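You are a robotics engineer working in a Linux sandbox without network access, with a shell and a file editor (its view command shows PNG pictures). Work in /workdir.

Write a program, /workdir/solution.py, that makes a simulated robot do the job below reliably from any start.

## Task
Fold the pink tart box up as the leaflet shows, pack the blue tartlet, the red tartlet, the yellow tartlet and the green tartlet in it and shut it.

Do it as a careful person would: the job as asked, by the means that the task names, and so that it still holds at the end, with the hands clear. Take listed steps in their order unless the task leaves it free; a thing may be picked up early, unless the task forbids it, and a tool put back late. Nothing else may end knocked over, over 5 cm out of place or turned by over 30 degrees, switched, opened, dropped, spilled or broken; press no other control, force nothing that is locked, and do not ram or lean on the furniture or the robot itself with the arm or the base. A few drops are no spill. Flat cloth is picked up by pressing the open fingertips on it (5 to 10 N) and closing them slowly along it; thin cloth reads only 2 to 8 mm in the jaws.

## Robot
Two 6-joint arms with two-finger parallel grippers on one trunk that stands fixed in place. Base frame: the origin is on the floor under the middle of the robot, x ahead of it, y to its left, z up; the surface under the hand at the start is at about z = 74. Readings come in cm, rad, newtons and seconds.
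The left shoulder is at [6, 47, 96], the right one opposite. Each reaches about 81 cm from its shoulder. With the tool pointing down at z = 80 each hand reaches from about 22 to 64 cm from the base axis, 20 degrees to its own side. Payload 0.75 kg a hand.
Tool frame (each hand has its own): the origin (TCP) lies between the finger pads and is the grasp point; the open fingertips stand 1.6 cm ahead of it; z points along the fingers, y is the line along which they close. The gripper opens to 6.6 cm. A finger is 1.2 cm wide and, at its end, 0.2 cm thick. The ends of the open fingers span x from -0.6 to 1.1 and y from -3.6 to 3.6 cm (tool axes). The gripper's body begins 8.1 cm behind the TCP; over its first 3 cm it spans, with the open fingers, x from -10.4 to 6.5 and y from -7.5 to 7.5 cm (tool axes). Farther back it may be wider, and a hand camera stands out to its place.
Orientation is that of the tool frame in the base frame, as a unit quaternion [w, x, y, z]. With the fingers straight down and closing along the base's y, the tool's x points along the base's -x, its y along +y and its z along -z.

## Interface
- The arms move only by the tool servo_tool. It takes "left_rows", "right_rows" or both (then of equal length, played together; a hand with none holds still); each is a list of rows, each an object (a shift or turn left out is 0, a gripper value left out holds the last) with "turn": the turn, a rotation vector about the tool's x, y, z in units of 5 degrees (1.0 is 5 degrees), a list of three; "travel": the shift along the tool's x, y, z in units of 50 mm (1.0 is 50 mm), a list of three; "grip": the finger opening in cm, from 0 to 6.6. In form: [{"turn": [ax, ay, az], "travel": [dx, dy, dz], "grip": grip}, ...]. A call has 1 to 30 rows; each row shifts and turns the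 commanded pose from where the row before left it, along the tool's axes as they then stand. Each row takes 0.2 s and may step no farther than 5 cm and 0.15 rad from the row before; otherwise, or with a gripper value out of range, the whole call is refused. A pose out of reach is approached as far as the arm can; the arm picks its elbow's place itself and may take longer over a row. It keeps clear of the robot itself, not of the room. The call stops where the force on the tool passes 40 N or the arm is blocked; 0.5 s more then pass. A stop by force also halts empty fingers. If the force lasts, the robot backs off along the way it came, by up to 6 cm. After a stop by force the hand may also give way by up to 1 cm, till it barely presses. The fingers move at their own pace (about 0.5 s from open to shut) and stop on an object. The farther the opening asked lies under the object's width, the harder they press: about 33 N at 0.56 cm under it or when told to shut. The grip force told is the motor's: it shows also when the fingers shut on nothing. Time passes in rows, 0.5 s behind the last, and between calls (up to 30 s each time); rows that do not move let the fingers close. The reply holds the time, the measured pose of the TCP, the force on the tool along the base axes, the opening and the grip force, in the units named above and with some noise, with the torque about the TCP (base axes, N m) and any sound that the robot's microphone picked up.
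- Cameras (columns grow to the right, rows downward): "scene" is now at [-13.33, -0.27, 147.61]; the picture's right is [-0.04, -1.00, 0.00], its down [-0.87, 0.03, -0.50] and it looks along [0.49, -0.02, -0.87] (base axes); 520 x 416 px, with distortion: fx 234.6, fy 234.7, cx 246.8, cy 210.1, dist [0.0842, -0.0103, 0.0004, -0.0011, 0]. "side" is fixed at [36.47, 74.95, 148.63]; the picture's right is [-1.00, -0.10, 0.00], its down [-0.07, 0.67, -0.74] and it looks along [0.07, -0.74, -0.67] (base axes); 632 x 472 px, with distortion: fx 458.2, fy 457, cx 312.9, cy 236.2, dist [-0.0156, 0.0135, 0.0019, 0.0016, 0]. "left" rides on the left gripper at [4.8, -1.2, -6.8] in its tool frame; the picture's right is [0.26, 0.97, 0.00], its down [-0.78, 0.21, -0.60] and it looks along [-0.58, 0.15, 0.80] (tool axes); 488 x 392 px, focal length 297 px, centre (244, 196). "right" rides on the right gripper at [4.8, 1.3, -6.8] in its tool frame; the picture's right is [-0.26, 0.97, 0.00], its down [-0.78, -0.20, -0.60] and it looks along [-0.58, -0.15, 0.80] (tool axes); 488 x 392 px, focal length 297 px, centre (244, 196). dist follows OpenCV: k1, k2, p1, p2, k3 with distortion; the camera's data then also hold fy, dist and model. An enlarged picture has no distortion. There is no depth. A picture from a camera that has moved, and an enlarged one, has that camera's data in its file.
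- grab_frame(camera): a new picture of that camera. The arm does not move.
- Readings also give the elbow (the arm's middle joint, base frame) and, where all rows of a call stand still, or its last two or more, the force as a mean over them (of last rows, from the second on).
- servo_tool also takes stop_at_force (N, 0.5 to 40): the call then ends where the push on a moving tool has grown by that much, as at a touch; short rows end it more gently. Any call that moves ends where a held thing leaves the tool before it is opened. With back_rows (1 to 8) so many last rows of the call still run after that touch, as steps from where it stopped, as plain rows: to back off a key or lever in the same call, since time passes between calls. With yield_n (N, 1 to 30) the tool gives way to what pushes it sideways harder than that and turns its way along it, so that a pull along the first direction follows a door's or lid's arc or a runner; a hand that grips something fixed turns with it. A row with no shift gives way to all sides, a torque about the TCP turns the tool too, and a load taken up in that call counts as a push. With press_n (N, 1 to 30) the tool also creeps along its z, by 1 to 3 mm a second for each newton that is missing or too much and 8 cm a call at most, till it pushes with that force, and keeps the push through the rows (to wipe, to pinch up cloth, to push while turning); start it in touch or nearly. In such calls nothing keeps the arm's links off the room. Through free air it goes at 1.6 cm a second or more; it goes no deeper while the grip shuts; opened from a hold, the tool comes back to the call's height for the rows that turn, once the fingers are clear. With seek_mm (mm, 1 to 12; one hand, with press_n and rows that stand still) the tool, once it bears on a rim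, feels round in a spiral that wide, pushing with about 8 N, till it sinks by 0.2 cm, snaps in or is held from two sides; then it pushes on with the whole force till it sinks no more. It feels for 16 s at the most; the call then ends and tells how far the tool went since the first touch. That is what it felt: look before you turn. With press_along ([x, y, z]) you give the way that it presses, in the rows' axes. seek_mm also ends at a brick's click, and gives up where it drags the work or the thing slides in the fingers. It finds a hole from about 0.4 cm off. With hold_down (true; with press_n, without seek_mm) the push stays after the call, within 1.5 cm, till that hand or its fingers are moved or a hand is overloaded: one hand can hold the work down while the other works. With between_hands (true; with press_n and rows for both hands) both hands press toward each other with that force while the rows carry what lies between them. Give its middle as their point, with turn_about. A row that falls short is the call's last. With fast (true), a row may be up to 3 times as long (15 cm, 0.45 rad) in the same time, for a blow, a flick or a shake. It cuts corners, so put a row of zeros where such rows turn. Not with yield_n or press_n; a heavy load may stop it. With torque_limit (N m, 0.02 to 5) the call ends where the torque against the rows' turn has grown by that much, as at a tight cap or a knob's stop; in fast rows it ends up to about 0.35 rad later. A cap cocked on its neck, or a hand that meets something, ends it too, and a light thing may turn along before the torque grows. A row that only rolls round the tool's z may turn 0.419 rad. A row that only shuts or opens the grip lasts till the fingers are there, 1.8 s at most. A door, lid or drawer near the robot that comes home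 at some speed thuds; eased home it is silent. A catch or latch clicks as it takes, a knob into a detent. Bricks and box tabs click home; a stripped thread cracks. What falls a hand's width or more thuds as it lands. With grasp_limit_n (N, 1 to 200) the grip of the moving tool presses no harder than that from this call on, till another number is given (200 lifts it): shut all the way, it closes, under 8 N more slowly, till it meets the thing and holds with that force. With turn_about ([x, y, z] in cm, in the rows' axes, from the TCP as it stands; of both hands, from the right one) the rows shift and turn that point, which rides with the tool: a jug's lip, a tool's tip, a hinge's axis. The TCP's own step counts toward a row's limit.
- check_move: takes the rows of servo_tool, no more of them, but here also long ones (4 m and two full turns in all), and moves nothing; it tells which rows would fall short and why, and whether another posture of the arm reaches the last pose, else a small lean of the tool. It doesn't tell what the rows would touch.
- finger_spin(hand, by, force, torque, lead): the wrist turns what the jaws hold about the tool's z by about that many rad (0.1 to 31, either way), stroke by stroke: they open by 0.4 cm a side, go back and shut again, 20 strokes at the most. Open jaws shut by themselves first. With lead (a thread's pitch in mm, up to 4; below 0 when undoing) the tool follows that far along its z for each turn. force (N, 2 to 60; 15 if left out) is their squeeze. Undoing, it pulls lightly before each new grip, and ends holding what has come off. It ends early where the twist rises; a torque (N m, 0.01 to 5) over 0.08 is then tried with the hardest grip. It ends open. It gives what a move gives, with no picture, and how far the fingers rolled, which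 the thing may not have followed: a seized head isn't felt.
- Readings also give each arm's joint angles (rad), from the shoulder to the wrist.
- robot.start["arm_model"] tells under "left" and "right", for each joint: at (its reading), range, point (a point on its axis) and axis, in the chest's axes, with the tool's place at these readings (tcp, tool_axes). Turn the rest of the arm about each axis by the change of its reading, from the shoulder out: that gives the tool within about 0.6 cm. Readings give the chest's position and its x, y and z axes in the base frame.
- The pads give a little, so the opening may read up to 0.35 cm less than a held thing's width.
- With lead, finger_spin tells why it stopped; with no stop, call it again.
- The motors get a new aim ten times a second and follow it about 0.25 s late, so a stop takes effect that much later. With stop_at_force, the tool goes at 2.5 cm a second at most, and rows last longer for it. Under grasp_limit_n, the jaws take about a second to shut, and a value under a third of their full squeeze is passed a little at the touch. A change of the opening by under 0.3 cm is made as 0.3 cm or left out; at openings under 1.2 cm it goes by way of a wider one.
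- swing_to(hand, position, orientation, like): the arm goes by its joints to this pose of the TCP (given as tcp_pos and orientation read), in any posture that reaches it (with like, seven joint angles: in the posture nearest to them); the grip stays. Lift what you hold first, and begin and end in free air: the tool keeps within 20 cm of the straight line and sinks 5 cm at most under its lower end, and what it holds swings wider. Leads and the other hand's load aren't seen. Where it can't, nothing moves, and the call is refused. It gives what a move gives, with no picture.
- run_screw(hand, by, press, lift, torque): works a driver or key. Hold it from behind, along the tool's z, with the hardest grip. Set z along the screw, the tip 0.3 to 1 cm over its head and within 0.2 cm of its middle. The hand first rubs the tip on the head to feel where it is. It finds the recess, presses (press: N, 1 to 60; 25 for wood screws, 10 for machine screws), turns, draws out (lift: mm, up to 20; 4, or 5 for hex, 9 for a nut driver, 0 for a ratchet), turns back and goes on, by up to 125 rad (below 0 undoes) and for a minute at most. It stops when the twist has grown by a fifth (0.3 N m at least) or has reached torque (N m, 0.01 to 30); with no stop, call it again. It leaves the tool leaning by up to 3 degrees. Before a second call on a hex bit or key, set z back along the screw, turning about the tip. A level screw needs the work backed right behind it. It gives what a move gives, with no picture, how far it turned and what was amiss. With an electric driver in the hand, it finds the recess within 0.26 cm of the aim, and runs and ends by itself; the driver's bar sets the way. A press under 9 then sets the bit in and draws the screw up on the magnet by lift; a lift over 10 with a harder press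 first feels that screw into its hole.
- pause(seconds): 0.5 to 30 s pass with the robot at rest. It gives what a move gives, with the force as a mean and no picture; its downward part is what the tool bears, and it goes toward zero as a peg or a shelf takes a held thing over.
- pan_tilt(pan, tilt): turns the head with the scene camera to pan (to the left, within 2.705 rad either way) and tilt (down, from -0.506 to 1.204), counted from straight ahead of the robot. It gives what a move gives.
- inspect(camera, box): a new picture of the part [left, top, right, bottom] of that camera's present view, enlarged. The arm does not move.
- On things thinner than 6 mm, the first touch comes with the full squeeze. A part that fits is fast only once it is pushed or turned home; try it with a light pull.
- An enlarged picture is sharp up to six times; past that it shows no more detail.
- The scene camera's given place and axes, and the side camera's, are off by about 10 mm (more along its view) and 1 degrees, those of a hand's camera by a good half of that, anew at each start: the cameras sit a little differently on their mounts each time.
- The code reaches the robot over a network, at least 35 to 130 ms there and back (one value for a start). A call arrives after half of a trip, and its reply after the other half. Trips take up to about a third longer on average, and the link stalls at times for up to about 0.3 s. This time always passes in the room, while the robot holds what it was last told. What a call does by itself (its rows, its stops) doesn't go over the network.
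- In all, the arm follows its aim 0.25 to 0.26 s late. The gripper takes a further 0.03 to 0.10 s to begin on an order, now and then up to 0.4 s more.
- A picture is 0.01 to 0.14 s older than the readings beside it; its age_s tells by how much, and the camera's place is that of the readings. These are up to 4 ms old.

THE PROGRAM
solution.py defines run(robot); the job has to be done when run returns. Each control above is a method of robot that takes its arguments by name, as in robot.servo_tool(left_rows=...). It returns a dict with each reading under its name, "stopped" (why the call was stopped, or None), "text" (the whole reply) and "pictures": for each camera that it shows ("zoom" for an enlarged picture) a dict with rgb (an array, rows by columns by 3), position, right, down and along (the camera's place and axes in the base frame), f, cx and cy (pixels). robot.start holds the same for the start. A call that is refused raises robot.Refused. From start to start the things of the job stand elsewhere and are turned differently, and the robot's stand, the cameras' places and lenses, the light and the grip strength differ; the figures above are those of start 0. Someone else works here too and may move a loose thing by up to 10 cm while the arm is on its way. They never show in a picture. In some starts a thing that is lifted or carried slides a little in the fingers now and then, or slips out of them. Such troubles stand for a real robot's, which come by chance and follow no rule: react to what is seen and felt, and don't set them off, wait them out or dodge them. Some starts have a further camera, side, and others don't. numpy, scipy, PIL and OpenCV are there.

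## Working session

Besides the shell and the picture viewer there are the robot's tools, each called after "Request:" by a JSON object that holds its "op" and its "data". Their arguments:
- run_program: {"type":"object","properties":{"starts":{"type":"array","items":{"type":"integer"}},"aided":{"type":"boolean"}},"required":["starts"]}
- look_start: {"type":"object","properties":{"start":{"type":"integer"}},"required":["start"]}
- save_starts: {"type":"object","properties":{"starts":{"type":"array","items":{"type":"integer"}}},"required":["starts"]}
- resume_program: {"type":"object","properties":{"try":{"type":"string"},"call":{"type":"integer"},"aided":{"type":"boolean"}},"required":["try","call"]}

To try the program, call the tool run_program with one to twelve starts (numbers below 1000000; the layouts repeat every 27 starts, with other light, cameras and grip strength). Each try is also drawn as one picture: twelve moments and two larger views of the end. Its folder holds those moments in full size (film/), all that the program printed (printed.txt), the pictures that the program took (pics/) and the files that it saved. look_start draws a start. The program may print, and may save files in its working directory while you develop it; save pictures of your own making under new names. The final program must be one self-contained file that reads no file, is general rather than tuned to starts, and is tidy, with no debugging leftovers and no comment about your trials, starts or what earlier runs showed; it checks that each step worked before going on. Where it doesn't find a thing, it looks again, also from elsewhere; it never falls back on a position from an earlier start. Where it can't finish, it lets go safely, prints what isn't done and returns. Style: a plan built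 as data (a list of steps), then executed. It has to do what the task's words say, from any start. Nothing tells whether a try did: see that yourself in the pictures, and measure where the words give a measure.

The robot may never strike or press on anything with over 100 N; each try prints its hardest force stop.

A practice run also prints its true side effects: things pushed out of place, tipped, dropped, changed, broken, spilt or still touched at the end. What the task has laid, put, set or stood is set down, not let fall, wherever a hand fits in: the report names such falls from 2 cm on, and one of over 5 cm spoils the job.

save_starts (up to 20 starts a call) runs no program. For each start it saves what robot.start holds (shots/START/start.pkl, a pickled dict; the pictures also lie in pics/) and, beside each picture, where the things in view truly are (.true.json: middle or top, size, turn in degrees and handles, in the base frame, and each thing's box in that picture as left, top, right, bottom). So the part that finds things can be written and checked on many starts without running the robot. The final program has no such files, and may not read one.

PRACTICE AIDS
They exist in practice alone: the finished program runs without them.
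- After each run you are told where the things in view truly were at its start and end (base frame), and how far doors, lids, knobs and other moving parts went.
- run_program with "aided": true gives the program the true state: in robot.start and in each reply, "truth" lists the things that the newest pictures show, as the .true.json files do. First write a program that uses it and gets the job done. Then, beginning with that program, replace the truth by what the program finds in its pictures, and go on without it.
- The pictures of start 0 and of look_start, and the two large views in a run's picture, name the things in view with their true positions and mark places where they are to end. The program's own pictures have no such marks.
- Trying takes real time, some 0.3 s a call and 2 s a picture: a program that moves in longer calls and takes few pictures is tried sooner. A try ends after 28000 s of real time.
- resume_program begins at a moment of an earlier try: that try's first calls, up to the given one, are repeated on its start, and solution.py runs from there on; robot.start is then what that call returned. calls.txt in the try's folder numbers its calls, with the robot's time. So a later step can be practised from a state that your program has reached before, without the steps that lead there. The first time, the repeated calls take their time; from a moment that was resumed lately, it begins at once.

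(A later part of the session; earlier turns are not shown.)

View /workdir/pics/all_scene.png

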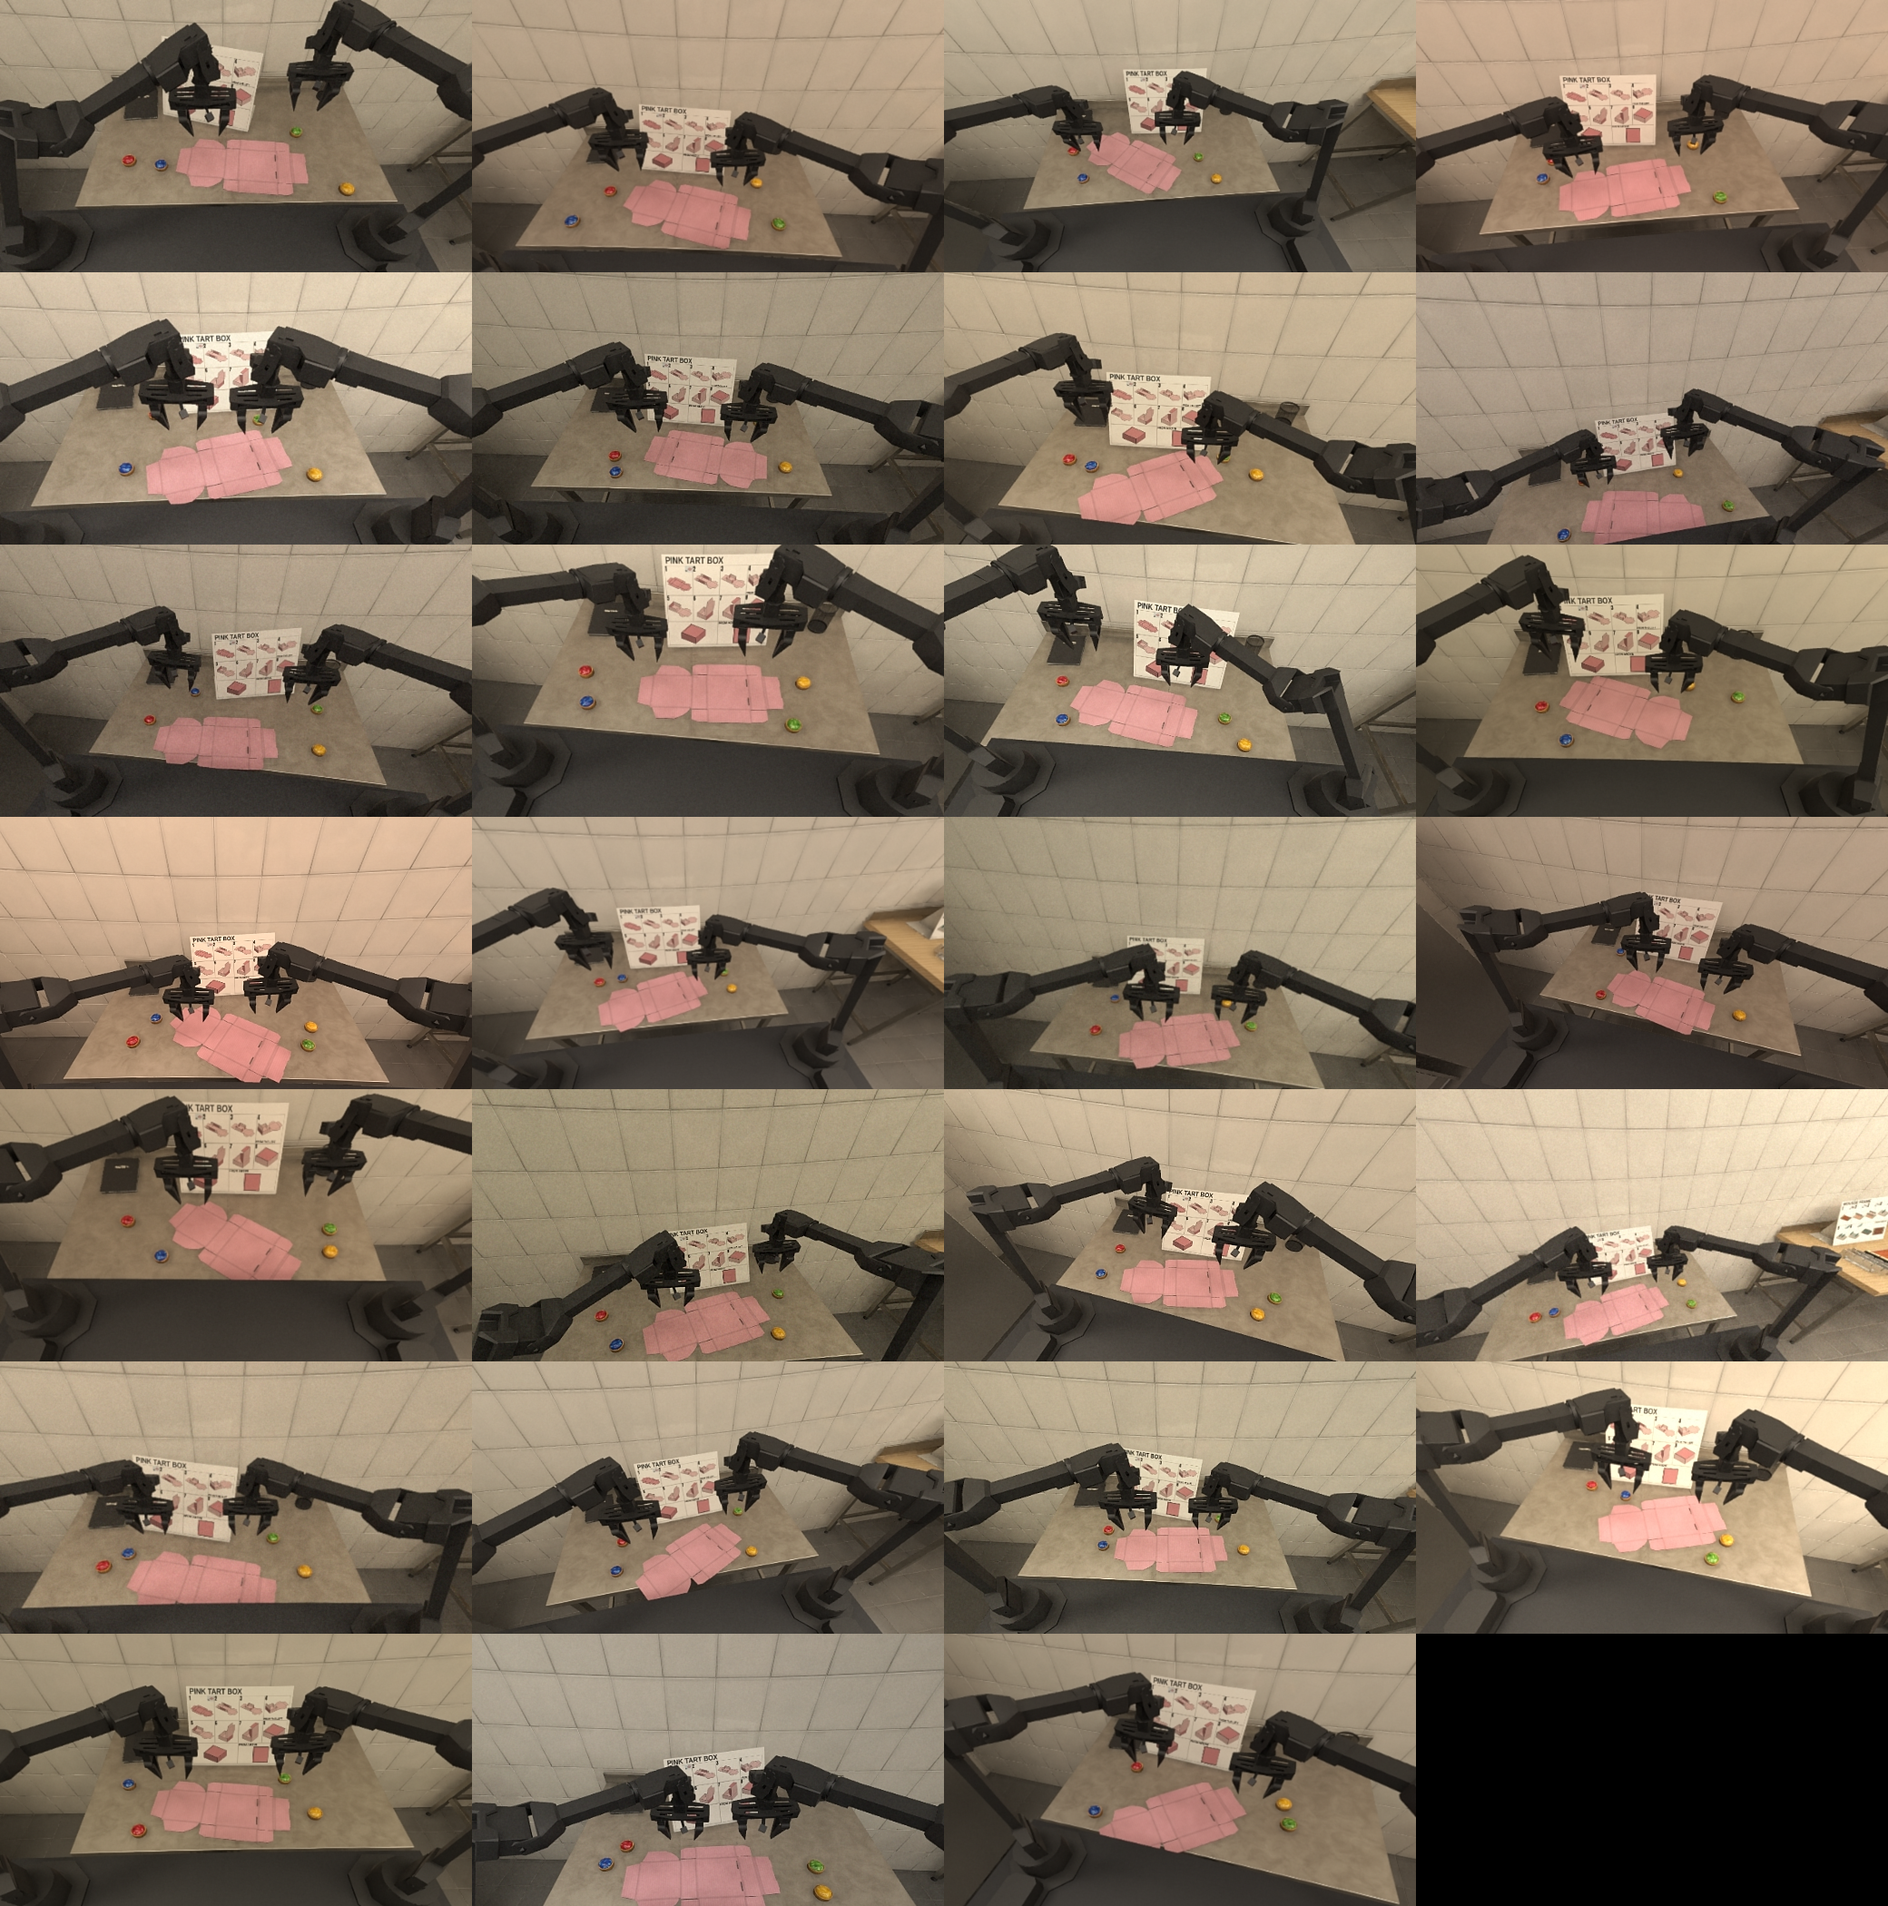

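View /workdir/shots/0/pics/000_side.png

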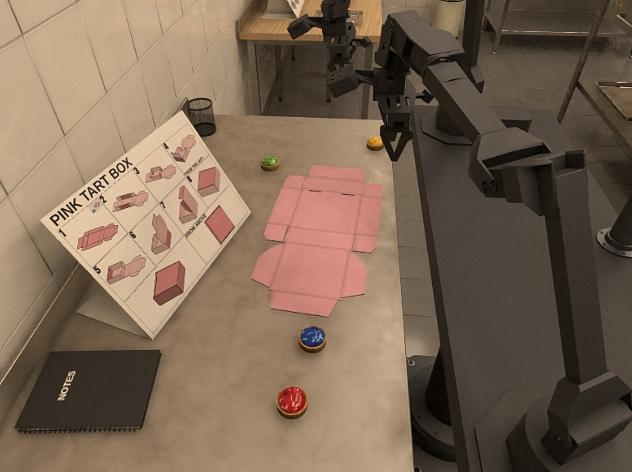

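```bash
cd /workdir; cat > solution.py <<'E'
import numpy as np
def run(robot):
    print([k for k in robot.start])
    r=robot.inspect(camera='scene',box=[170,45,290,145])
    print(r['text'])
    print({k:v for k,v in r['pictures']['zoom'].items() if k!='rgb'}, r['pictures']['zoom']['rgb'].shape)
    r=robot.inspect(camera='scene',box=[170,65,230,105])
    r=robot.inspect(camera='scene',box=[225,65,285,105])
    r=robot.inspect(camera='scene',box=[170,95,230,140])
    r=robot.inspect(camera='scene',box=[225,95,285,140])
    r=robot.inspect(camera='scene',box=[150,145,320,230])
    r=robot.inspect(camera='scene',box=[230,145,320,230])
    print(dir(robot))
E
python3 -c "
from PIL import Image
Image.open('shots/3/pics/000_scene.png').resize((1560,1248)).save('pics/t.png')"
```

```text
(no output)
```

Request:
{"op": "run_program", "data": {"starts": [3], "aided": true}}

```text
start 3: the program ran to its end; ended at 1 s after 7 calls; force stops 0; side effects: none; picture: runs/003_start3/film.png
truly, at the start (base frame, cm): pink tart box middle [45.4, -3.6, 74.1], turned 6.0 degrees; blue tartlet middle [52.4, 38.6, 75.4], turned -179.0 degrees; pink tart box inside top [45.4, -3.4, 74.3], turned 6.0 degrees; red tartlet middle [63.2, 35.9, 75.4], turned 110.0 degrees; yellow tartlet middle [67.1, -30.8, 75.4], turned -153.0 degrees; green tartlet middle [35.6, -34.9, 75.4], turned 57.0 degrees; pink tart box left lid wing middle [33.3, 17.1, 74.1], turned to 0.0 degrees (shut 90.0, open 0.0); pink tart box left front ear middle [35.7, -15.5, 74.1], turned to -0.0 degrees (shut 90.0, open 0.0); pink tart box left back ear middle [33.4, 5.9, 74.1], turned to 0.0 degrees (shut 90.0, open 0.0); pink tart box wall top middle [47.0, -17.7, 74.1], turned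 to -0.0 degrees (shut 90.0, open 0.0); pink tart box inner wall middle [47.3, -20.8, 74.1], turned to -0.0 degrees (shut 90.0, open 0.0); pink tart box front wall middle [46.6, -14.5, 74.1], turned to -0.0 degrees (shut 90.0, open 0.0); pink tart box lid middle [43.1, 17.8, 74.1], turned to 0.0 degrees (shut 90.0, open 0.0); pink tart box back wall middle [44.3, 7.4, 74.1], turned to -0.0 degrees (shut 90.0, open 0.0); pink tart box left side middle [34.5, -4.8, 74.1], turned to -0.0 degrees (shut 90.0, open 0.0); pink tart box lid flap middle [42.1, 27.8, 74.1], turned to 0.0 degrees (shut 90.0, open 0.0)
truly, at the end (base frame, cm): pink tart box middle [45.4, -3.6, 74.1], turned 6.0 degrees; blue tartlet middle [52.4, 38.6, 75.4], turned -179.0 degrees; pink tart box inside top [45.4, -3.4, 74.3], turned 6.0 degrees; red tartlet middle [63.2, 35.9, 75.4], turned 110.0 degrees; yellow tartlet middle [67.1, -30.8, 75.4], turned -153.0 degrees; green tartlet middle [35.6, -34.9, 75.4], turned 57.0 degrees; pink tart box left lid wing middle [33.3, 17.1, 74.1], turned to 0.0 degrees (shut 90.0, open 0.0); pink tart box left front ear middle [35.7, -15.5, 74.1], turned to -0.0 degrees (shut 90.0, open 0.0); pink tart box left back ear middle [33.4, 5.9, 74.1], turned to 0.0 degrees (shut 90.0, open 0.0); pink tart box wall top middle [47.0, -17.7, 74.1], turned to -0.0 degrees (shut 90.0, open 0.0); pink tart box inner wall middle [47.3, -20.8, 74.1], turned to -0.0 degrees (shut 90.0, open 0.0); pink tart box front wall middle [46.6, -14.5, 74.1], turned to -0.0 degrees (shut 90.0, open 0.0); pink tart box lid middle [43.1, 17.8, 74.1], turned to 0.0 degrees (shut 90.0, open 0.0); pink tart box back wall middle [44.3, 7.4, 74.1], turned to -0.0 degrees (shut 90.0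, open 0.0); pink tart box left side middle [34.5, -4.8, 74.1], turned to -0.0 degrees (shut 90.0, open 0.0); pink tart box lid flap middle [42.1, 27.8, 74.1], turned to 0.0 degrees (shut 90.0, open 0.0)
truly, parts that move: pink tart box left lid wing turns from 90 (shut) to 0 (open) degrees: 0 at the start, 0 to 0 on the way, 0 at the end; pink tart box left front ear turns from 90 (shut) to 0 (open) degrees: -0 at the start, -0 to -0 on the way, -0 at the end; pink tart box left back ear turns from 90 (shut) to 0 (open) degrees: 0 at the start, 0 to 0 on the way, 0 at the end; pink tart box wall top turns from 90 (shut) to 0 (open) degrees: -0 at the start, -0 to -0 on the way, -0 at the end; pink tart box inner wall turns from 90 (shut) to 0 (open) degrees: -0 at the start, -0 to -0 on the way, -0 at the end; pink tart box front wall turns from 90 (shut) to 0 (open) degrees: -0 at the start, -0 to -0 on the way, -0 at the end; pink tart box lid turns from 90 (shut) to 0 (open) degrees: 0 at the start, 0 to 0 on the way, 0 at the end; pink tart box back wall turns from 90 (shut) to 0 (open) degrees: -0 at the start, -0 to -0 on the way, -0 at the end
['stopped', 'text', 'time_s', 'left_tcp_pos', 'left_orientation', 'left_wrist_force', 'left_moment', 'left_gripper_width', 'left_gripper_force', 'left_joint angles', 'left_elbow', 'right_tcp_pos', 'right_orientation', 'right_wrist_force', 'right_moment', 'right_gripper_width', 'right_gripper_force', 'right_joint angles', 'right_elbow', 'chest position', 'chest axes', 'head pan, tilt', 'truth', 'pictures', 'arm_model']
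4.37 times; it has an f, cx and cy of its own
{'position': array([-12.42,  -0.6 , 148.59]), 'right': array([-0.0715, -0.9974,  0.    ]), 'down': array([-0.7979,  0.0572, -0.6001]), 'along': array([ 0.5986, -0.0429, -0.7999]), 'f': 1065.0, 'cx': 331.7, 'cy': 698.0, 'age_s': 0.036} (417, 520, 3)
['Refused', '__class__', '__delattr__', '__dict__', '__dir__', '__doc__', '__eq__', '__firstlineno__', '__format__', '__ge__', '__getattr__', '__getattribute__', '__getstate__', '__gt__', '__hash__', '__init__', '__init_subclass__', '__le__', '__lt__', '__module__', '__ne__', '__new__', '__reduce__', '__reduce_ex__', '__repr__', '__setattr__', '__sizeof__', '__static_attributes__', '__str__', '__subclasshook__', '__weakref__', '_answer', '_n', 'start']
```

```bash
cd /workdir; ls -R runs/003_start3; cat runs/003_start3/calls.txt; python3 -c "
from PIL import Image
import glob
fs=sorted(glob.glob('runs/003_start3/pics/*zoom*.png'))
W=Image.new('RGB',(520*3,420*3))
for k,f in enumerate(fs): W.paste(Image.open(f),(520*(k%3),420*(k//3)))
W.save('pics/t.png')"
```

```text
runs/003_start3:
calls.txt
film
film.png
pics
printed.txt
solution.py

runs/003_start3/film:
00_0s.png
01_0s.png
02_0s.png
03_0s.png
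04_0s.png
05_0s.png
06_1s.png
07_1s.png
08_1s.png
09_1s.png
10_1s.png
11_1s.png

runs/003_start3/pics:
000_left.json
000_left.png
000_right.json
000_right.png
000_scene.json
000_scene.png
000_side.json
000_side.png
001_zoom.json
001_zoom.png
002_zoom.json
002_zoom.png
003_zoom.json
003_zoom.png
004_zoom.json
004_zoom.png
005_zoom.json
005_zoom.png
006_zoom.json
006_zoom.png
007_zoom.json
007_zoom.png
1 0.1 s inspect
2 0.2 s inspect
3 0.3 s inspect
4 0.4 s inspect
5 0.5 s inspect
6 0.6 s inspect
7 0.7 s inspect
```

View /workdir/pics/t.png

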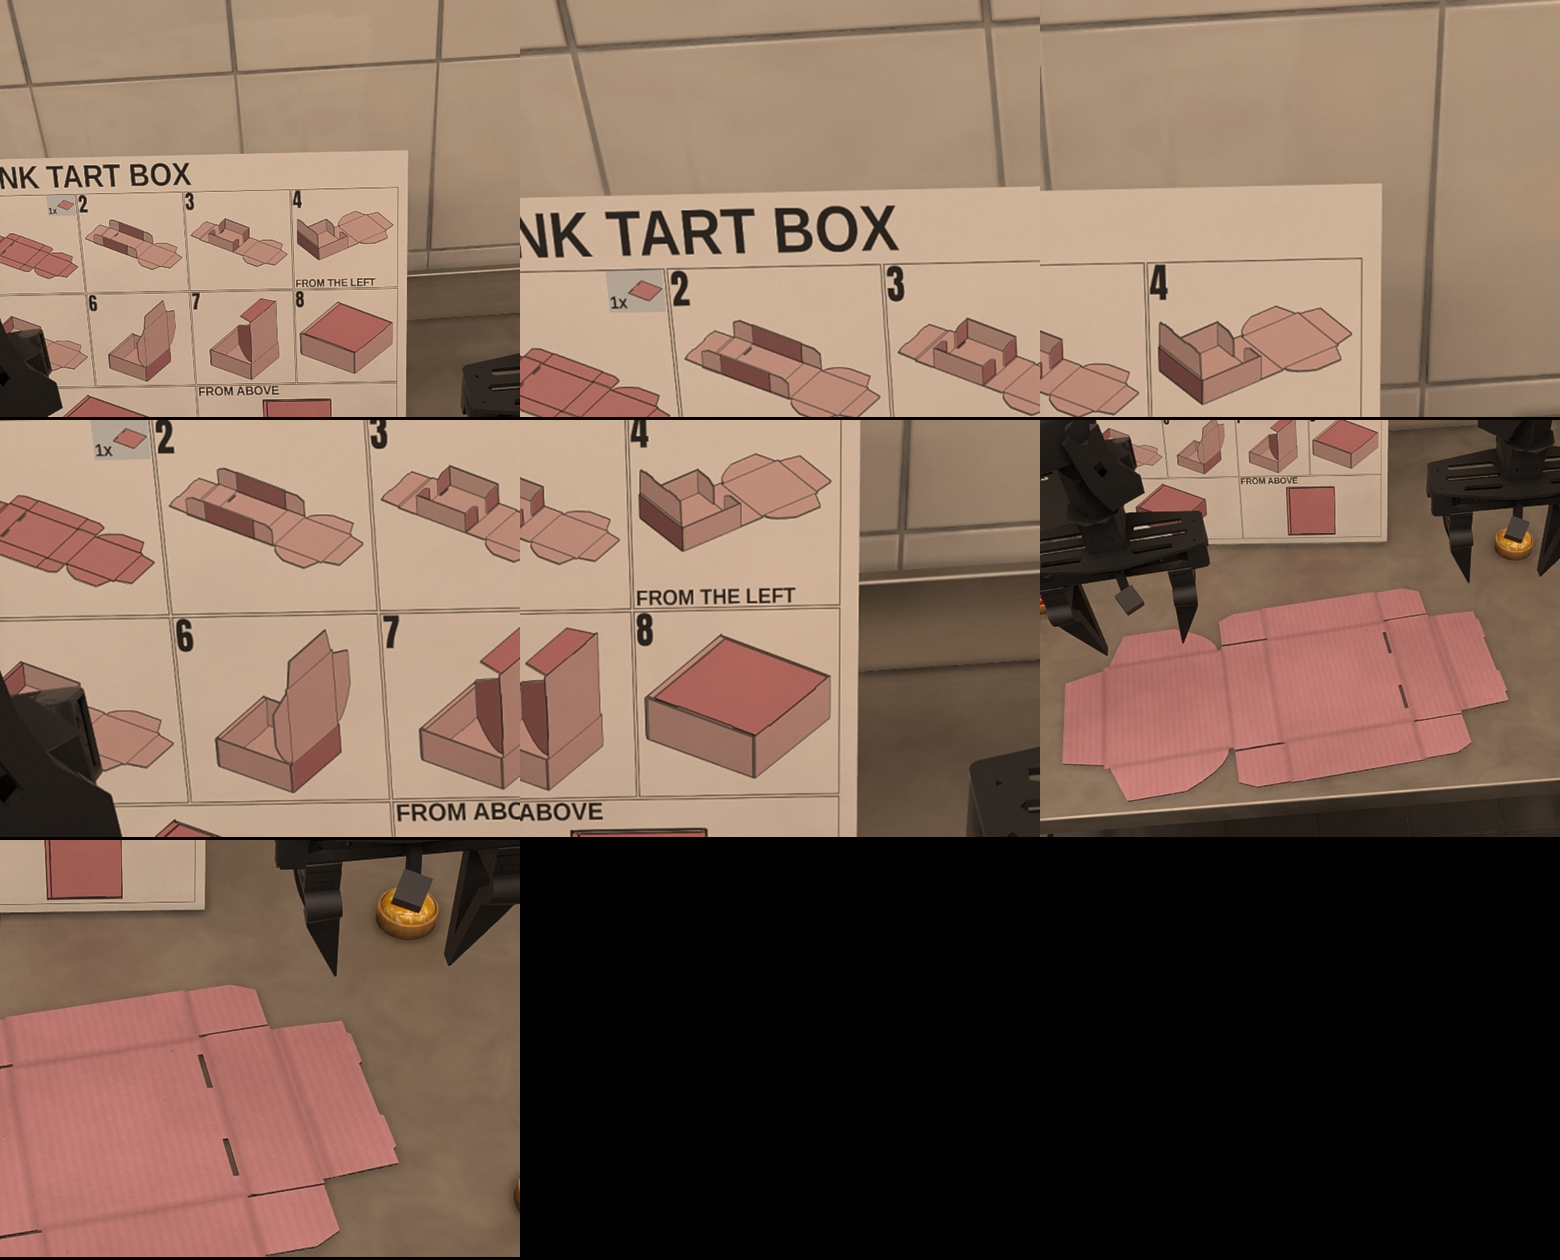

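```bash
cd /workdir; python3 -c "
import json,glob,pickle,os,numpy as np,collections
A=collections.defaultdict(lambda:collections.defaultdict(list))
for s in range(27):
    th={}
    for f in sorted(glob.glob(f'shots/{s}/pics/*.true.json')):
        for t in json.load(open(f))['things']: th[t['name']]=t
    b=th['pink tart box'];c=np.array(b['centre']);a=np.radians(b['yaw'])
    R=np.array([[np.cos(a),-np.sin(a),0],[np.sin(a),np.cos(a),0],[0,0,1]])
    for k,t in th.items():
        if 'box ' in k:
            for key in ('centre','pivot','top'):
                if key in t: A[k][key].append(R.T@(np.array(t[key])-c))
            if 'handles' in t: A[k]['h'].append(R.T@(np.array(t['handles'][0])-c))
            if 'axis' in t: A[k]['axis'].append(R.T@np.array(t['axis']))
for k in sorted(A):
    print(k[14:],len(A[k].get('centre',[])),{key:np.round(np.mean(v,0),2).tolist() for key,v in A[k].items()})
d=pickle.load(open('shots/0/start.pkl','rb'))
for s in range(27):
    d=pickle.load(open(f'shots/{s}/start.pkl','rb'))
    p=d['pictures']['scene']
    print(s,p['position'],p['f'],d['head pan, tilt'],d['chest position'],d['arm_model']['left']['point'][1],d['pictures']['left']['f'],d['pictures']['left']['rgb'].shape, d['pictures']['side']['position'])
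"; python3 -c "help('modules')" 2>/dev/null | tr -s ' \n' ' ' | tr ' ' '\n' | grep -v '^_' | tr '\n' ' ' | head -c 2500; which gcc g++ cc
```

```text
back wall 23 {'centre': [0.0, 11.03, 0.0], 'pivot': [0.0, 8.16, 0.0], 'axis': [1.0, 0.0, 0.0]}
front wall 27 {'centre': [0.01, -11.03, 0.0], 'pivot': [0.02, -8.17, 0.0], 'axis': [-1.0, -0.0, 0.0]}
inner wall 19 {'centre': [0.02, -17.36, 0.0], 'pivot': [0.02, -14.53, 0.0], 'h': [0.0, -19.36, 0.0], 'axis': [-1.0, -0.0, 0.0]}
inside 0 {'top': [-0.01, 0.18, 0.2]}
left back ear 23 {'centre': [-11.0, 10.74, 0.0], 'pivot': [-11.08, 7.81, 0.0], 'h': [-9.89, 13.01, 0.0], 'axis': [1.0, 0.0, 0.0]}
left front ear 23 {'centre': [-10.97, -10.77, 0.0], 'pivot': [-11.05, -7.82, 0.0], 'h': [-9.85, -13.02, 0.0], 'axis': [-1.0, -0.0, 0.0]}
left lid wing 24 {'centre': [-9.92, 21.85, 0.0], 'pivot': [-7.72, 21.52, 0.0], 'h': [-11.83, 23.25, 0.0], 'axis': [-0.0, 1.0, 0.0]}
left side 23 {'centre': [-11.01, -0.01, 0.0], 'pivot': [-8.14, -0.01, 0.0], 'axis': [-0.0, 1.0, 0.0]}
lid 23 {'centre': [-0.04, 21.53, 0.0], 'pivot': [-0.01, 13.86, 0.0], 'axis': [1.0, 0.0, 0.0]}
lid flap 11 {'centre': [-0.08, 31.55, 0.0], 'pivot': [-0.08, 29.16, 0.0], 'h': [-0.07, 33.25, 0.0], 'axis': [1.0, 0.0, 0.0]}
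right back ear 10 {'centre': [11.0, 10.78, 0.0], 'pivot': [11.07, 7.84, 0.0], 'h': [10.55, 13.04, 0.0], 'axis': [1.0, 0.0, 0.0]}
right front ear 17 {'centre': [11.01, -10.77, 0.0], 'pivot': [11.07, -7.82, 0.0], 'h': [10.57, -13.04, 0.0], 'axis': [-1.0, -0.0, 0.0]}
right lid wing 12 {'centre': [9.87, 21.89, 0.0], 'pivot': [7.67, 21.55, 0.0], 'h': [11.77, 23.26, 0.0], 'axis': [0.0, -1.0, 0.0]}
right side 12 {'centre': [11.02, 0.01, 0.0], 'pivot': [8.16, 0.01, 0.0], 'axis': [0.0, -1.0, 0.0]}
wall top 23 {'centre': [0.01, -14.21, 0.0], 'pivot': [0.01, -13.86, 0.0], 'axis': [-1.0, -0.0, 0.0]}
0 [-13.33  -0.27 147.61] 234.6 [-0.037, 1.052] [-0.01, -0.01, 95.99] [6.0, 47.0, 0.0] 296.7 (392, 488, 3) [ 36.47  74.95 148.63]
1 [-12.     0.46 149.11] 229.6 [0.054, 0.867] [-0.0, -0.0, 96.01] [6.0, 47.0, 0.0] 296.7 (392, 488, 3) [ -0.17 -33.31 165.09]
2 [-13.37  -0.65 147.59] 186.7 [-0.089, 1.054] [0.01, -0.01, 95.99] [6.0, 47.0, 0.0] 296.7 (392, 488, 3) [ 29.23 -63.23 138.99]
3 [-12.42  -0.6  148.59] 243.5 [-0.072, 0.927] [-0.01, 0.02, 96.01] [6.0, 47.0, 0.0] 296.7 (392, 488, 3) [  6.66  74.1  135.98]
4 [-12.7   -0.34 148.24] 249.3 [-0.042, 0.97] [-0.0, 0.0, 95.99] [6.0, 47.0, 0.0] 296.7 (392, 488, 3) [ 23.59 -67.26 146.01]
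5 [-12.56   0.29 148.41] 229.8 [0.037, 0.949] [-0.01, 0.0, 96.0] [6.0, 47.0, 0.0] 296.7 (392, 488, 3) [ 34.2   80.72 134.85]
6 [-12.01   1.21 149.2 ] 256.2 [0.138, 0.857] [0.01, -0.01, 95.97] [6.0, 47.0, 0.0] 296.7 (392, 488, 3) [ 67.74  67.24 156.93]
7 [-11.59  -1.62 149.91] 202.5 [-0.175, 0.777] [-0.01, 0.0, 96.01] [6.0, 47.0, 0.0] 296.7 (392, 488, 3) [  8.87 -90.61 137.6 ]
8 [-12.67   0.83 148.33] 208.1 [0.103, 0.96] [-0.0, 0.0, 95.99] [6.0, 47.0, 0.0] 296.7 (392, 488, 3) [  31.76 -108.79  159.36]
9 [-13.61   0.57 147.37] 260.6 [0.08, 1.086] [-0.0, 0.0, 95.99] [6.0, 47.0, 0.0] 296.7 (392, 488, 3) [-43.53  88.23 215.35]
10 [-13.22   0.43 147.71] 224.8 [0.059, 1.038] [-0.0, -0.0, 96.0] [6.0, 47.0, 0.0] 296.7 (392, 488, 3) [  5.57  86.78 134.6 ]
11 [-13.15   0.31 147.78] 244.6 [0.042, 1.03] [0.0, -0.01, 96.0] [6.0, 47.0, 0.0] 296.7 (392, 488, 3) [ 62.82 -52.53 160.64]
12 [-11.68   0.2  149.55] 225.0 [0.021, 0.815] [0.01, 0.0, 96.0] [6.0, 47.0, 0.0] 296.7 (392, 488, 3) [ 21.36 -75.97 135.67]
13 [-12.63  -0.78 148.36] 194.6 [-0.098, 0.956] [-0.02, 0.01, 96.01] [6.0, 47.0, 0.0] 296.7 (392, 488, 3) [ 29.27 -65.84 137.82]
14 [-11.57   1.29 149.88] 216.9 [0.14, 0.78] [0.0, -0.01, 96.02] [6.0, 47.0, 0.0] 296.7 (392, 488, 3) [  9.15  68.78 144.92]
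15 [-13.2    2.19 148.04] 192.2 [0.284, 0.997] [-0.01, -0.0, 96.0] [6.0, 47.0, 0.0] 296.7 (392, 488, 3) [-43.54 -79.13 207.2 ]
16 [-1.367e+01  1.000e-01  1.473e+02] 243.2 [0.014, 1.096] [0.01, -0.02, 96.01] [6.0, 47.0, 0.0] 296.7 (392, 488, 3) [ 60.56  67.91 146.33]
17 [-11.23  -1.06 150.41] 234.3 [-0.112, 0.724] [0.0, 0.0, 95.99] [6.0, 47.0, 0.0] 296.7 (392, 488, 3) [-12.83  50.34 192.03]
18 [-12.75   2.32 148.56] 209.9 [0.284, 0.932] [-0.01, -0.0, 95.98] [6.0, 47.0, 0.0] 296.7 (392, 488, 3) [-45.11  74.51 221.71]
19 [-11.64  -1.88 149.92] 186.5 [-0.204, 0.777] [0.01, -0.0, 95.98] [6.0, 47.0, 0.0] 296.7 (392, 488, 3) [  0.47 -69.42 194.77]
20 [-12.38   0.   148.62] 246.9 [0.0, 0.923] [0.02, -0.0, 96.0] [6.0, 47.0, 0.0] 296.7 (392, 488, 3) [ 55.08 -67.61 137.01]
21 [-12.62  -1.59 148.5 ] 206.4 [-0.194, 0.939] [-0.02, -0.0, 96.0] [6.0, 47.0, 0.0] 296.7 (392, 488, 3) [ 14.04  66.74 135.8 ]
22 [-12.55   0.3  148.42] 204.6 [0.037, 0.948] [0.01, -0.01, 96.01] [6.0, 47.0, 0.0] 296.7 (392, 488, 3) [ 16.61 108.66 151.65]
23 [-13.48   1.54 147.62] 225.4 [0.211, 1.052] [-0.0, 0.0, 96.0] [6.0, 47.0, 0.0] 296.7 (392, 488, 3) [ 11.98  76.09 142.5 ]
24 [-12.9   -0.31 148.02] 256.9 [-0.038, 0.998] [-0.01, 0.0, 96.02] [6.0, 47.0, 0.0] 296.7 (392, 488, 3) [  8.56 -72.81 135.27]
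25 [-11.56   0.32 149.75] 262.0 [0.035, 0.796] [0.01, 0.0, 95.99] [6.0, 47.0, 0.0] 296.7 (392, 488, 3) [ 16.82 -80.51 139.79]
26 [-13.2    2.16 148.04] 265.5 [0.279, 0.997] [-0.0, -0.01, 96.01] [6.0, 47.0, 0.0] 296.7 (392, 488, 3) [-12.64 -36.49 192.12]
 Please wait a moment while I gather a list of all available modules... OpenGL fileinput rlcompleter PIL fnmatch robot_link fractions runpy fsspec sched ftplib scipy functools secrets gc select genericpath selectors getopt shelve getpass shlex gettext shutil glfw signal glob site graphlib smtplib grp socket gzip socketserver hashlib solution heapq sqlite3 hmac sre_compile html sre_constants http sre_parse idlelib ssl imaplib stat importlib statistics importlib_resources string inspect stringprep io struct ipaddress subprocess itertools symtable abc json sys absl keyword sysconfig antigravity linecache syslog argparse locale tabnanny array logging tarfile ast lzma tempfile asyncio mailbox termios atexit marshal test base64 math textwrap bdb mimetypes this binascii mmap threading bisect modulefinder time builtins mujoco timeit bz2 multiprocessing tkinter cProfile netrc token calendar ntpath tokenize cmath nturl2path tomllib cmd numbers trace code numpy traceback codecs opcode tracemalloc codeop operator tty collections optparse turtle colorsys os turtledemo compileall pathlib types concurrent pdb typing configparser pickle typing_extensions contextlib pickletools unicodedata contextvars pkgutil unittest copy platform urllib copyreg plistlib uuid csv poplib venv ctypes posix warnings curses posixpath wave cv2 pprint weakref dataclasses profile webbrowser datetime pstats wsgiref dbm pty xml decimal pwd xmlrpc difflib py_compile xxlimited dis pyclbr xxlimited_35 doctest pydoc xxsubtype email pydoc_data zipapp encodings pyexpat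 zipfile ensurepip queue zipimport enum quopri zipp errno random zlib etils re zoneinfo faulthandler readline fcntl reprlib filecmp resource Enter any module name to get more help. Or, type "modules spam" to search for modules whose name or summary contain the string "spam". which: no gcc in (/usr/local/sbin:/usr/local/bin:/usr/sbin:/usr/bin:/sbin:/bin)
which: no g++ in (/usr/local/sbin:/usr/local/bin:/usr/sbin:/usr/bin:/sbin:/bin)
which: no cc in (/usr/local/sbin:/usr/local/bin:/usr/sbin:/usr/bin:/sbin:/bin)
```

```bash
cd /workdir; cat > solution.py <<'E'
import numpy as np, time
def run(robot):
    def show(tag,r):
        print(tag,r['time_s'],r['left_tcp_pos'],r['left_orientation'],r['left_wrist_force'],r['left_gripper_width'],r['left_gripper_force'],list(r['pictures']),len(r.get('truth',[])),r['stopped'])
    show('s',robot.start)
    r=robot.servo_tool(left_rows=[{'travel':[0,0,0.4]}]*5)
    show('down10',r); print(r['text'])
    for i in range(3):
        r=robot.servo_tool(left_rows=[{}]*2); show('still',r)
    r=robot.pause(seconds=1); show('pause',r)
    for i in range(6):
        r=robot.servo_tool(left_rows=[{'travel':[0.02,0,0]}]); show('1mm x',r)
    for i in range(6):
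        r=robot.servo_tool(left_rows=[{'travel':[0,0,-0.02]}]); show('1mm up',r)
    for i in range(4):
        r=robot.servo_tool(left_rows=[{'travel':[0,0,-0.4]}]*2); show('4 up',r)
        r=robot.servo_tool(left_rows=[{'travel':[0,0,0.4]}]*2); show('4 dn',r)
    for i in range(2):
        r=robot.servo_tool(left_rows=[{'travel':[0,0.4,0]}]*2); show('4 y',r)
        r=robot.servo_tool(left_rows=[{'travel':[0,-0.4,0]}]*2); show('4 -y',r)
    r=robot.grab_frame(camera='left'); show('grab',r); print(r['truth'][:2] if isinstance(r['truth'],list) else r['truth'])
    r=robot.servo_tool(left_rows=[{'grip':0}]); show('shut',r)
    r=robot.grab_frame(camera='left')
    r=robot.check_move(left_rows=[{'travel':[0,0,1]},{'travel':[-8,0,0]}]); print(r)
E
```

```text
(no output)
```

Request:
{"op": "run_program", "data": {"starts": [3], "aided": true}}

```text
start 3: the program crashed; ended at 28 s after 30 calls; force stops 0; side effects: none; picture: runs/004_start3/film.png
truly, at the start (base frame, cm): pink tart box middle [45.4, -3.6, 74.1], turned 6.0 degrees; blue tartlet middle [52.4, 38.6, 75.4], turned -179.0 degrees; pink tart box inside top [45.4, -3.4, 74.3], turned 6.0 degrees; red tartlet middle [63.2, 35.9, 75.4], turned 110.0 degrees; yellow tartlet middle [67.1, -30.8, 75.4], turned -153.0 degrees; green tartlet middle [35.6, -34.9, 75.4], turned 57.0 degrees; pink tart box left lid wing middle [33.3, 17.1, 74.1], turned to 0.0 degrees (shut 90.0, open 0.0); pink tart box left front ear middle [35.7, -15.5, 74.1], turned to -0.0 degrees (shut 90.0, open 0.0); pink tart box left back ear middle [33.4, 5.9, 74.1], turned to 0.0 degrees (shut 90.0, open 0.0); pink tart box wall top middle [47.0, -17.7, 74.1], turned to -0.0 degrees (shut 90.0, open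 0.0); pink tart box inner wall middle [47.3, -20.8, 74.1], turned to -0.0 degrees (shut 90.0, open 0.0); pink tart box front wall middle [46.6, -14.5, 74.1], turned to -0.0 degrees (shut 90.0, open 0.0); pink tart box lid middle [43.1, 17.8, 74.1], turned to 0.0 degrees (shut 90.0, open 0.0); pink tart box back wall middle [44.3, 7.4, 74.1], turned to -0.0 degrees (shut 90.0, open 0.0); pink tart box left side middle [34.5, -4.8, 74.1], turned to -0.0 degrees (shut 90.0, open 0.0); pink tart box lid flap middle [42.1, 27.8, 74.1], turned to 0.0 degrees (shut 90.0, open 0.0)
truly, at the end (base frame, cm): pink tart box middle [45.4, -3.6, 74.1], turned 6.0 degrees; blue tartlet middle [52.4, 38.6, 75.4], turned -179.0 degrees; pink tart box inside top [45.4, -3.4, 74.3], turned 6.0 degrees; red tartlet middle [63.2, 35.9, 75.4], turned 110.0 degrees; yellow tartlet middle [67.1, -30.8, 75.4], turned -153.0 degrees; green tartlet middle [35.6, -34.9, 75.4], turned 57.0 degrees; pink tart box left lid wing middle [33.3, 17.1, 74.1], turned to 0.0 degrees (shut 90.0, open 0.0); pink tart box left back ear middle [33.4, 5.9, 74.1], turned to 0.0 degrees (shut 90.0, open 0.0); pink tart box lid middle [43.1, 17.8, 74.1], turned to 0.0 degrees (shut 90.0, open 0.0); pink tart box back wall middle [44.3, 7.4, 74.1], turned to -0.0 degrees (shut 90.0, open 0.0); pink tart box lid flap middle [42.1, 27.8, 74.1], turned to 0.0 degrees (shut 90.0, open 0.0); pink tart box left side middle [34.5, -4.8, 74.1], turned to -0.0 degrees (shut 90.0, open 0.0); pink tart box left front ear middle [35.7, -15.5, 74.1], turned to -0.0 degrees (shut 90.0, open 0.0); pink tart box right lid wing middle [52.9, 19.2, 74.1], turned to 0.0 degrees (shut 90.0, open 0.0); pink tart box wall top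 middle [47.0, -17.7, 74.1], turned to -0.0 degrees (shut 90.0, open 0.0); pink tart box inner wall middle [47.3, -20.8, 74.1], turned to -0.0 degrees (shut 90.0, open 0.0)
truly, parts that move: pink tart box left lid wing turns from 90 (shut) to 0 (open) degrees: 0 at the start, 0 to 0 on the way, 0 at the end; pink tart box left front ear turns from 90 (shut) to 0 (open) degrees: -0 at the start, -0 to -0 on the way, -0 at the end; pink tart box left back ear turns from 90 (shut) to 0 (open) degrees: 0 at the start, 0 to 0 on the way, 0 at the end; pink tart box wall top turns from 90 (shut) to 0 (open) degrees: -0 at the start, -0 to -0 on the way, -0 at the end; pink tart box inner wall turns from 90 (shut) to 0 (open) degrees: -0 at the start, -0 to -0 on the way, -0 at the end; pink tart box front wall turns from 90 (shut) to 0 (open) degrees: -0 at the start, -0 to -0 on the way, -0 at the end; pink tart box lid turns from 90 (shut) to 0 (open) degrees: 0 at the start, 0 to 0 on the way, 0 at the end; pink tart box back wall turns from 90 (shut) to 0 (open) degrees: -0 at the start, -0 to -0 on the way, -0 at the end
16 None
1mm up 11.8 [31.91, 14.27, 90.44] [-0.003, 0.001, 1.0, 0.003] [1.2, -0.6, -0.3] 6.59 0.1 [] 16 None
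1mm up 12.6 [31.89, 14.25, 90.44] [-0.003, 0.001, 1.0, 0.003] [-1.6, 2.2, 0.2] 6.59 0.0 [] 16 None
1mm up 13.4 [31.87, 14.26, 90.41] [-0.003, 0.001, 1.0, 0.004] [0.3, 0.9, -0.9] 6.59 0.1 [] 16 None
1mm up 14.2 [31.87, 14.26, 90.42] [-0.003, 0.001, 1.0, 0.004] [0.2, 1.3, -1.3] 6.59 0.2 [] 16 None
1mm up 15.0 [31.82, 14.35, 90.43] [-0.005, 0.001, 1.0, 0.006] [-0.6, 1.6, -1.9] 6.59 0.1 [] 16 None
1mm up 15.8 [31.79, 14.37, 90.44] [-0.006, 0.001, 1.0, 0.007] [0.7, -0.9, -1.9] 6.59 0.0 [] 16 None
4 up 16.8 [31.61, 14.52, 93.74] [-0.011, 0.001, 1.0, 0.014] [-0.4, -0.3, -4.7] 6.59 0.0 [] 16 None
4 dn 17.8 [31.8, 14.29, 91.64] [0.0, 0.001, 1.0, -0.001] [1.2, -0.7, 2.8] 6.59 0.0 [] 16 None
4 up 18.8 [31.78, 14.26, 93.61] [-0.012, 0.001, 1.0, 0.014] [-0.3, 0.3, -3.6] 6.59 0.1 [] 16 None
4 dn 19.8 [31.78, 14.18, 91.58] [0.0, 0.001, 1.0, -0.001] [1.0, -0.5, 4.2] 6.59 0.1 [] 16 None
4 up 20.8 [31.49, 14.44, 93.76] [-0.011, 0.001, 1.0, 0.014] [1.4, 0.2, -4.0] 6.59 0.0 [] 16 None
4 dn 21.8 [31.66, 14.23, 91.54] [0.0, 0.001, 1.0, -0.001] [1.4, -1.0, 2.8] 6.59 0.0 [] 16 None
4 up 22.8 [31.57, 14.34, 93.6] [-0.011, 0.001, 1.0, 0.014] [1.1, 0.9, -3.3] 6.59 0.0 [] 16 None
4 dn 23.8 [31.82, 14.01, 91.3] [0.0, 0.001, 1.0, -0.001] [1.3, -0.4, 3.1] 6.59 0.1 [] 16 None
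4 y 24.8 [31.6, 18.07, 90.11] [-0.011, 0.0, 1.0, 0.011] [4.7, -5.7, -0.9] 6.59 0.0 [] 16 None
4 -y 25.8 [31.8, 14.53, 90.97] [-0.002, 0.001, 1.0, 0.001] [-4.1, 6.0, -1.1] 6.59 0.1 [] 16 None
4 y 26.8 [31.69, 18.02, 90.1] [-0.011, 0.0, 1.0, 0.011] [6.0, -5.9, -0.2] 6.59 0.1 [] 16 None
4 -y 27.8 [31.79, 14.41, 91.11] [-0.002, 0.001, 1.0, 0.001] [-4.6, 4.2, -0.3] 6.59 0.2 [] 16 None
Traceback (most recent call last):
  File "solution.py", line 21, in run
    r=robot.grab_frame(camera='left'); show('grab',r); print(r['truth'][:2] if isinstance(r['truth'],list) else r['truth'])
                                       ~~~~^^^^^^^^^^
  File "solution.py", line 4, in show
    print(tag,r['time_s'],r['left_tcp_pos'],r['left_orientation'],r['left_wrist_force'],r['left_gripper_width'],r['left_gripper_force'],list(r['pictures']),len(r.get('truth',[])),r['stopped'])
              ~^^^^^^^^^^
KeyError: 'time_s'
```

```bash
cd /workdir; head -42 runs/004_start3/printed.txt; tail -3 runs/004_start3/calls.txt
```

```text
s 0.0 [32.41, 14.27, 100.17] [-0.004, 0.0, 1.0, 0.004] [0.2, 0.1, -0.1] 6.59 0.2 ['scene', 'right', 'left', 'side'] 16 None
down10 1.6 [32.49, 14.23, 90.98] [0.0, -0.001, 1.0, -0.001] [0.0, -1.2, 2.4] 6.59 0.0 [] 16 None
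time_s: 1.6
left_tcp_pos: [32.49, 14.23, 90.98]
left_orientation: [0.0, -0.001, 1.0, -0.001]
left_wrist_force: [0.0, -1.2, 2.4]
left_moment: [0.16, 0.17, 0.05]
left_gripper_width: 6.59
left_gripper_force: 0.0
left_joint angles: [0.89, 0.302, 0.0, 1.677, 0.002, 1.162, 0.89]
left_elbow: [15.2, 35.7, 122.9]
right_tcp_pos: [37.21, -19.11, 100.53]
right_orientation: [-0.004, -0.001, 1.0, -0.004]
right_wrist_force: [1.5, 1.1, 1.6]
right_moment: [-0.1, 0.17, 0.02]
right_gripper_width: 6.59
right_gripper_force: 0.1
right_joint angles: [0.73, 0.218, 0.0, 1.47, 0.0, 1.466, 0.728]
right_elbow: [15.19, -38.81, 124.01]
left joints allow a turn about the tool's z of: [3.84, -2.094]
chest position: [-0.01, 0.02, 96.01]
chest axes: [[1.0, 0.0, 0.0], [0.0, 1.0, 0.0], [0.0, 0.0, 1.0]]
head pan, tilt: [-0.072, 0.927]
still 2.6 [32.49, 14.27, 90.92] [0.0, -0.001, 1.0, 0.0] [0.6, -0.4, 2.7] 6.59 0.1 [] 16 None
still 3.6 [32.48, 14.28, 90.89] [-0.001, -0.001, 1.0, 0.0] [-0.7, -0.6, 3.1] 6.59 0.0 [] 16 None
still 4.6 [32.47, 14.3, 90.86] [-0.001, -0.001, 1.0, 0.0] [-1.0, -0.1, 3.9] 6.59 0.0 [] 16 None
pause 6.2 [32.46, 14.32, 90.83] [-0.001, -0.001, 1.0, 0.0] [-0.8, -0.1, 1.3] 6.59 0.0 [] 16 None
1mm x 7.0 [32.44, 14.35, 90.73] [-0.001, -0.001, 1.0, 0.001] [1.1, -1.6, 2.4] 6.59 0.1 [] 16 None
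1mm x 7.8 [32.42, 14.34, 90.71] [-0.002, -0.001, 1.0, 0.001] [0.0, 0.4, 3.1] 6.59 0.1 [] 16 None
1mm x 8.6 [32.3, 14.32, 90.64] [-0.002, 0.0, 1.0, 0.002] [1.5, -1.5, 3.1] 6.59 0.0 [] 16 None
1mm x 9.4 [32.18, 14.3, 90.59] [-0.003, 0.0, 1.0, 0.003] [1.5, -2.0, 2.5] 6.59 0.0 [] 16 None
1mm x 10.2 [32.06, 14.3, 90.5] [-0.003, 0.0, 1.0, 0.003] [2.9, -2.0, 2.3] 6.59 0.1 [] 16 None
1mm x 11.0 [31.93, 14.26, 90.45] [-0.003, 0.001, 1.0, 0.003] [2.6, -2.9, 2.3] 6.59 0.0 [] 16 None
1mm up 11.8 [31.91, 14.27, 90.44] [-0.003, 0.001, 1.0, 0.003] [1.2, -0.6, -0.3] 6.59 0.1 [] 16 None
1mm up 12.6 [31.89, 14.25, 90.44] [-0.003, 0.001, 1.0, 0.003] [-1.6, 2.2, 0.2] 6.59 0.0 [] 16 None
1mm up 13.4 [31.87, 14.26, 90.41] [-0.003, 0.001, 1.0, 0.004] [0.3, 0.9, -0.9] 6.59 0.1 [] 16 None
1mm up 14.2 [31.87, 14.26, 90.42] [-0.003, 0.001, 1.0, 0.004] [0.2, 1.3, -1.3] 6.59 0.2 [] 16 None
1mm up 15.0 [31.82, 14.35, 90.43] [-0.005, 0.001, 1.0, 0.006] [-0.6, 1.6, -1.9] 6.59 0.1 [] 16 None
1mm up 15.8 [31.79, 14.37, 90.44] [-0.006, 0.001, 1.0, 0.007] [0.7, -0.9, -1.9] 6.59 0.0 [] 16 None
4 up 16.8 [31.61, 14.52, 93.74] [-0.011, 0.001, 1.0, 0.014] [-0.4, -0.3, -4.7] 6.59 0.0 [] 16 None
4 dn 17.8 [31.8, 14.29, 91.64] [0.0, 0.001, 1.0, -0.001] [1.2, -0.7, 2.8] 6.59 0.0 [] 16 None
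4 up 18.8 [31.78, 14.26, 93.61] [-0.012, 0.001, 1.0, 0.014] [-0.3, 0.3, -3.6] 6.59 0.1 [] 16 None
28 26.8 s servo_tool
29 27.8 s servo_tool
30 27.9 s grab_frame
```

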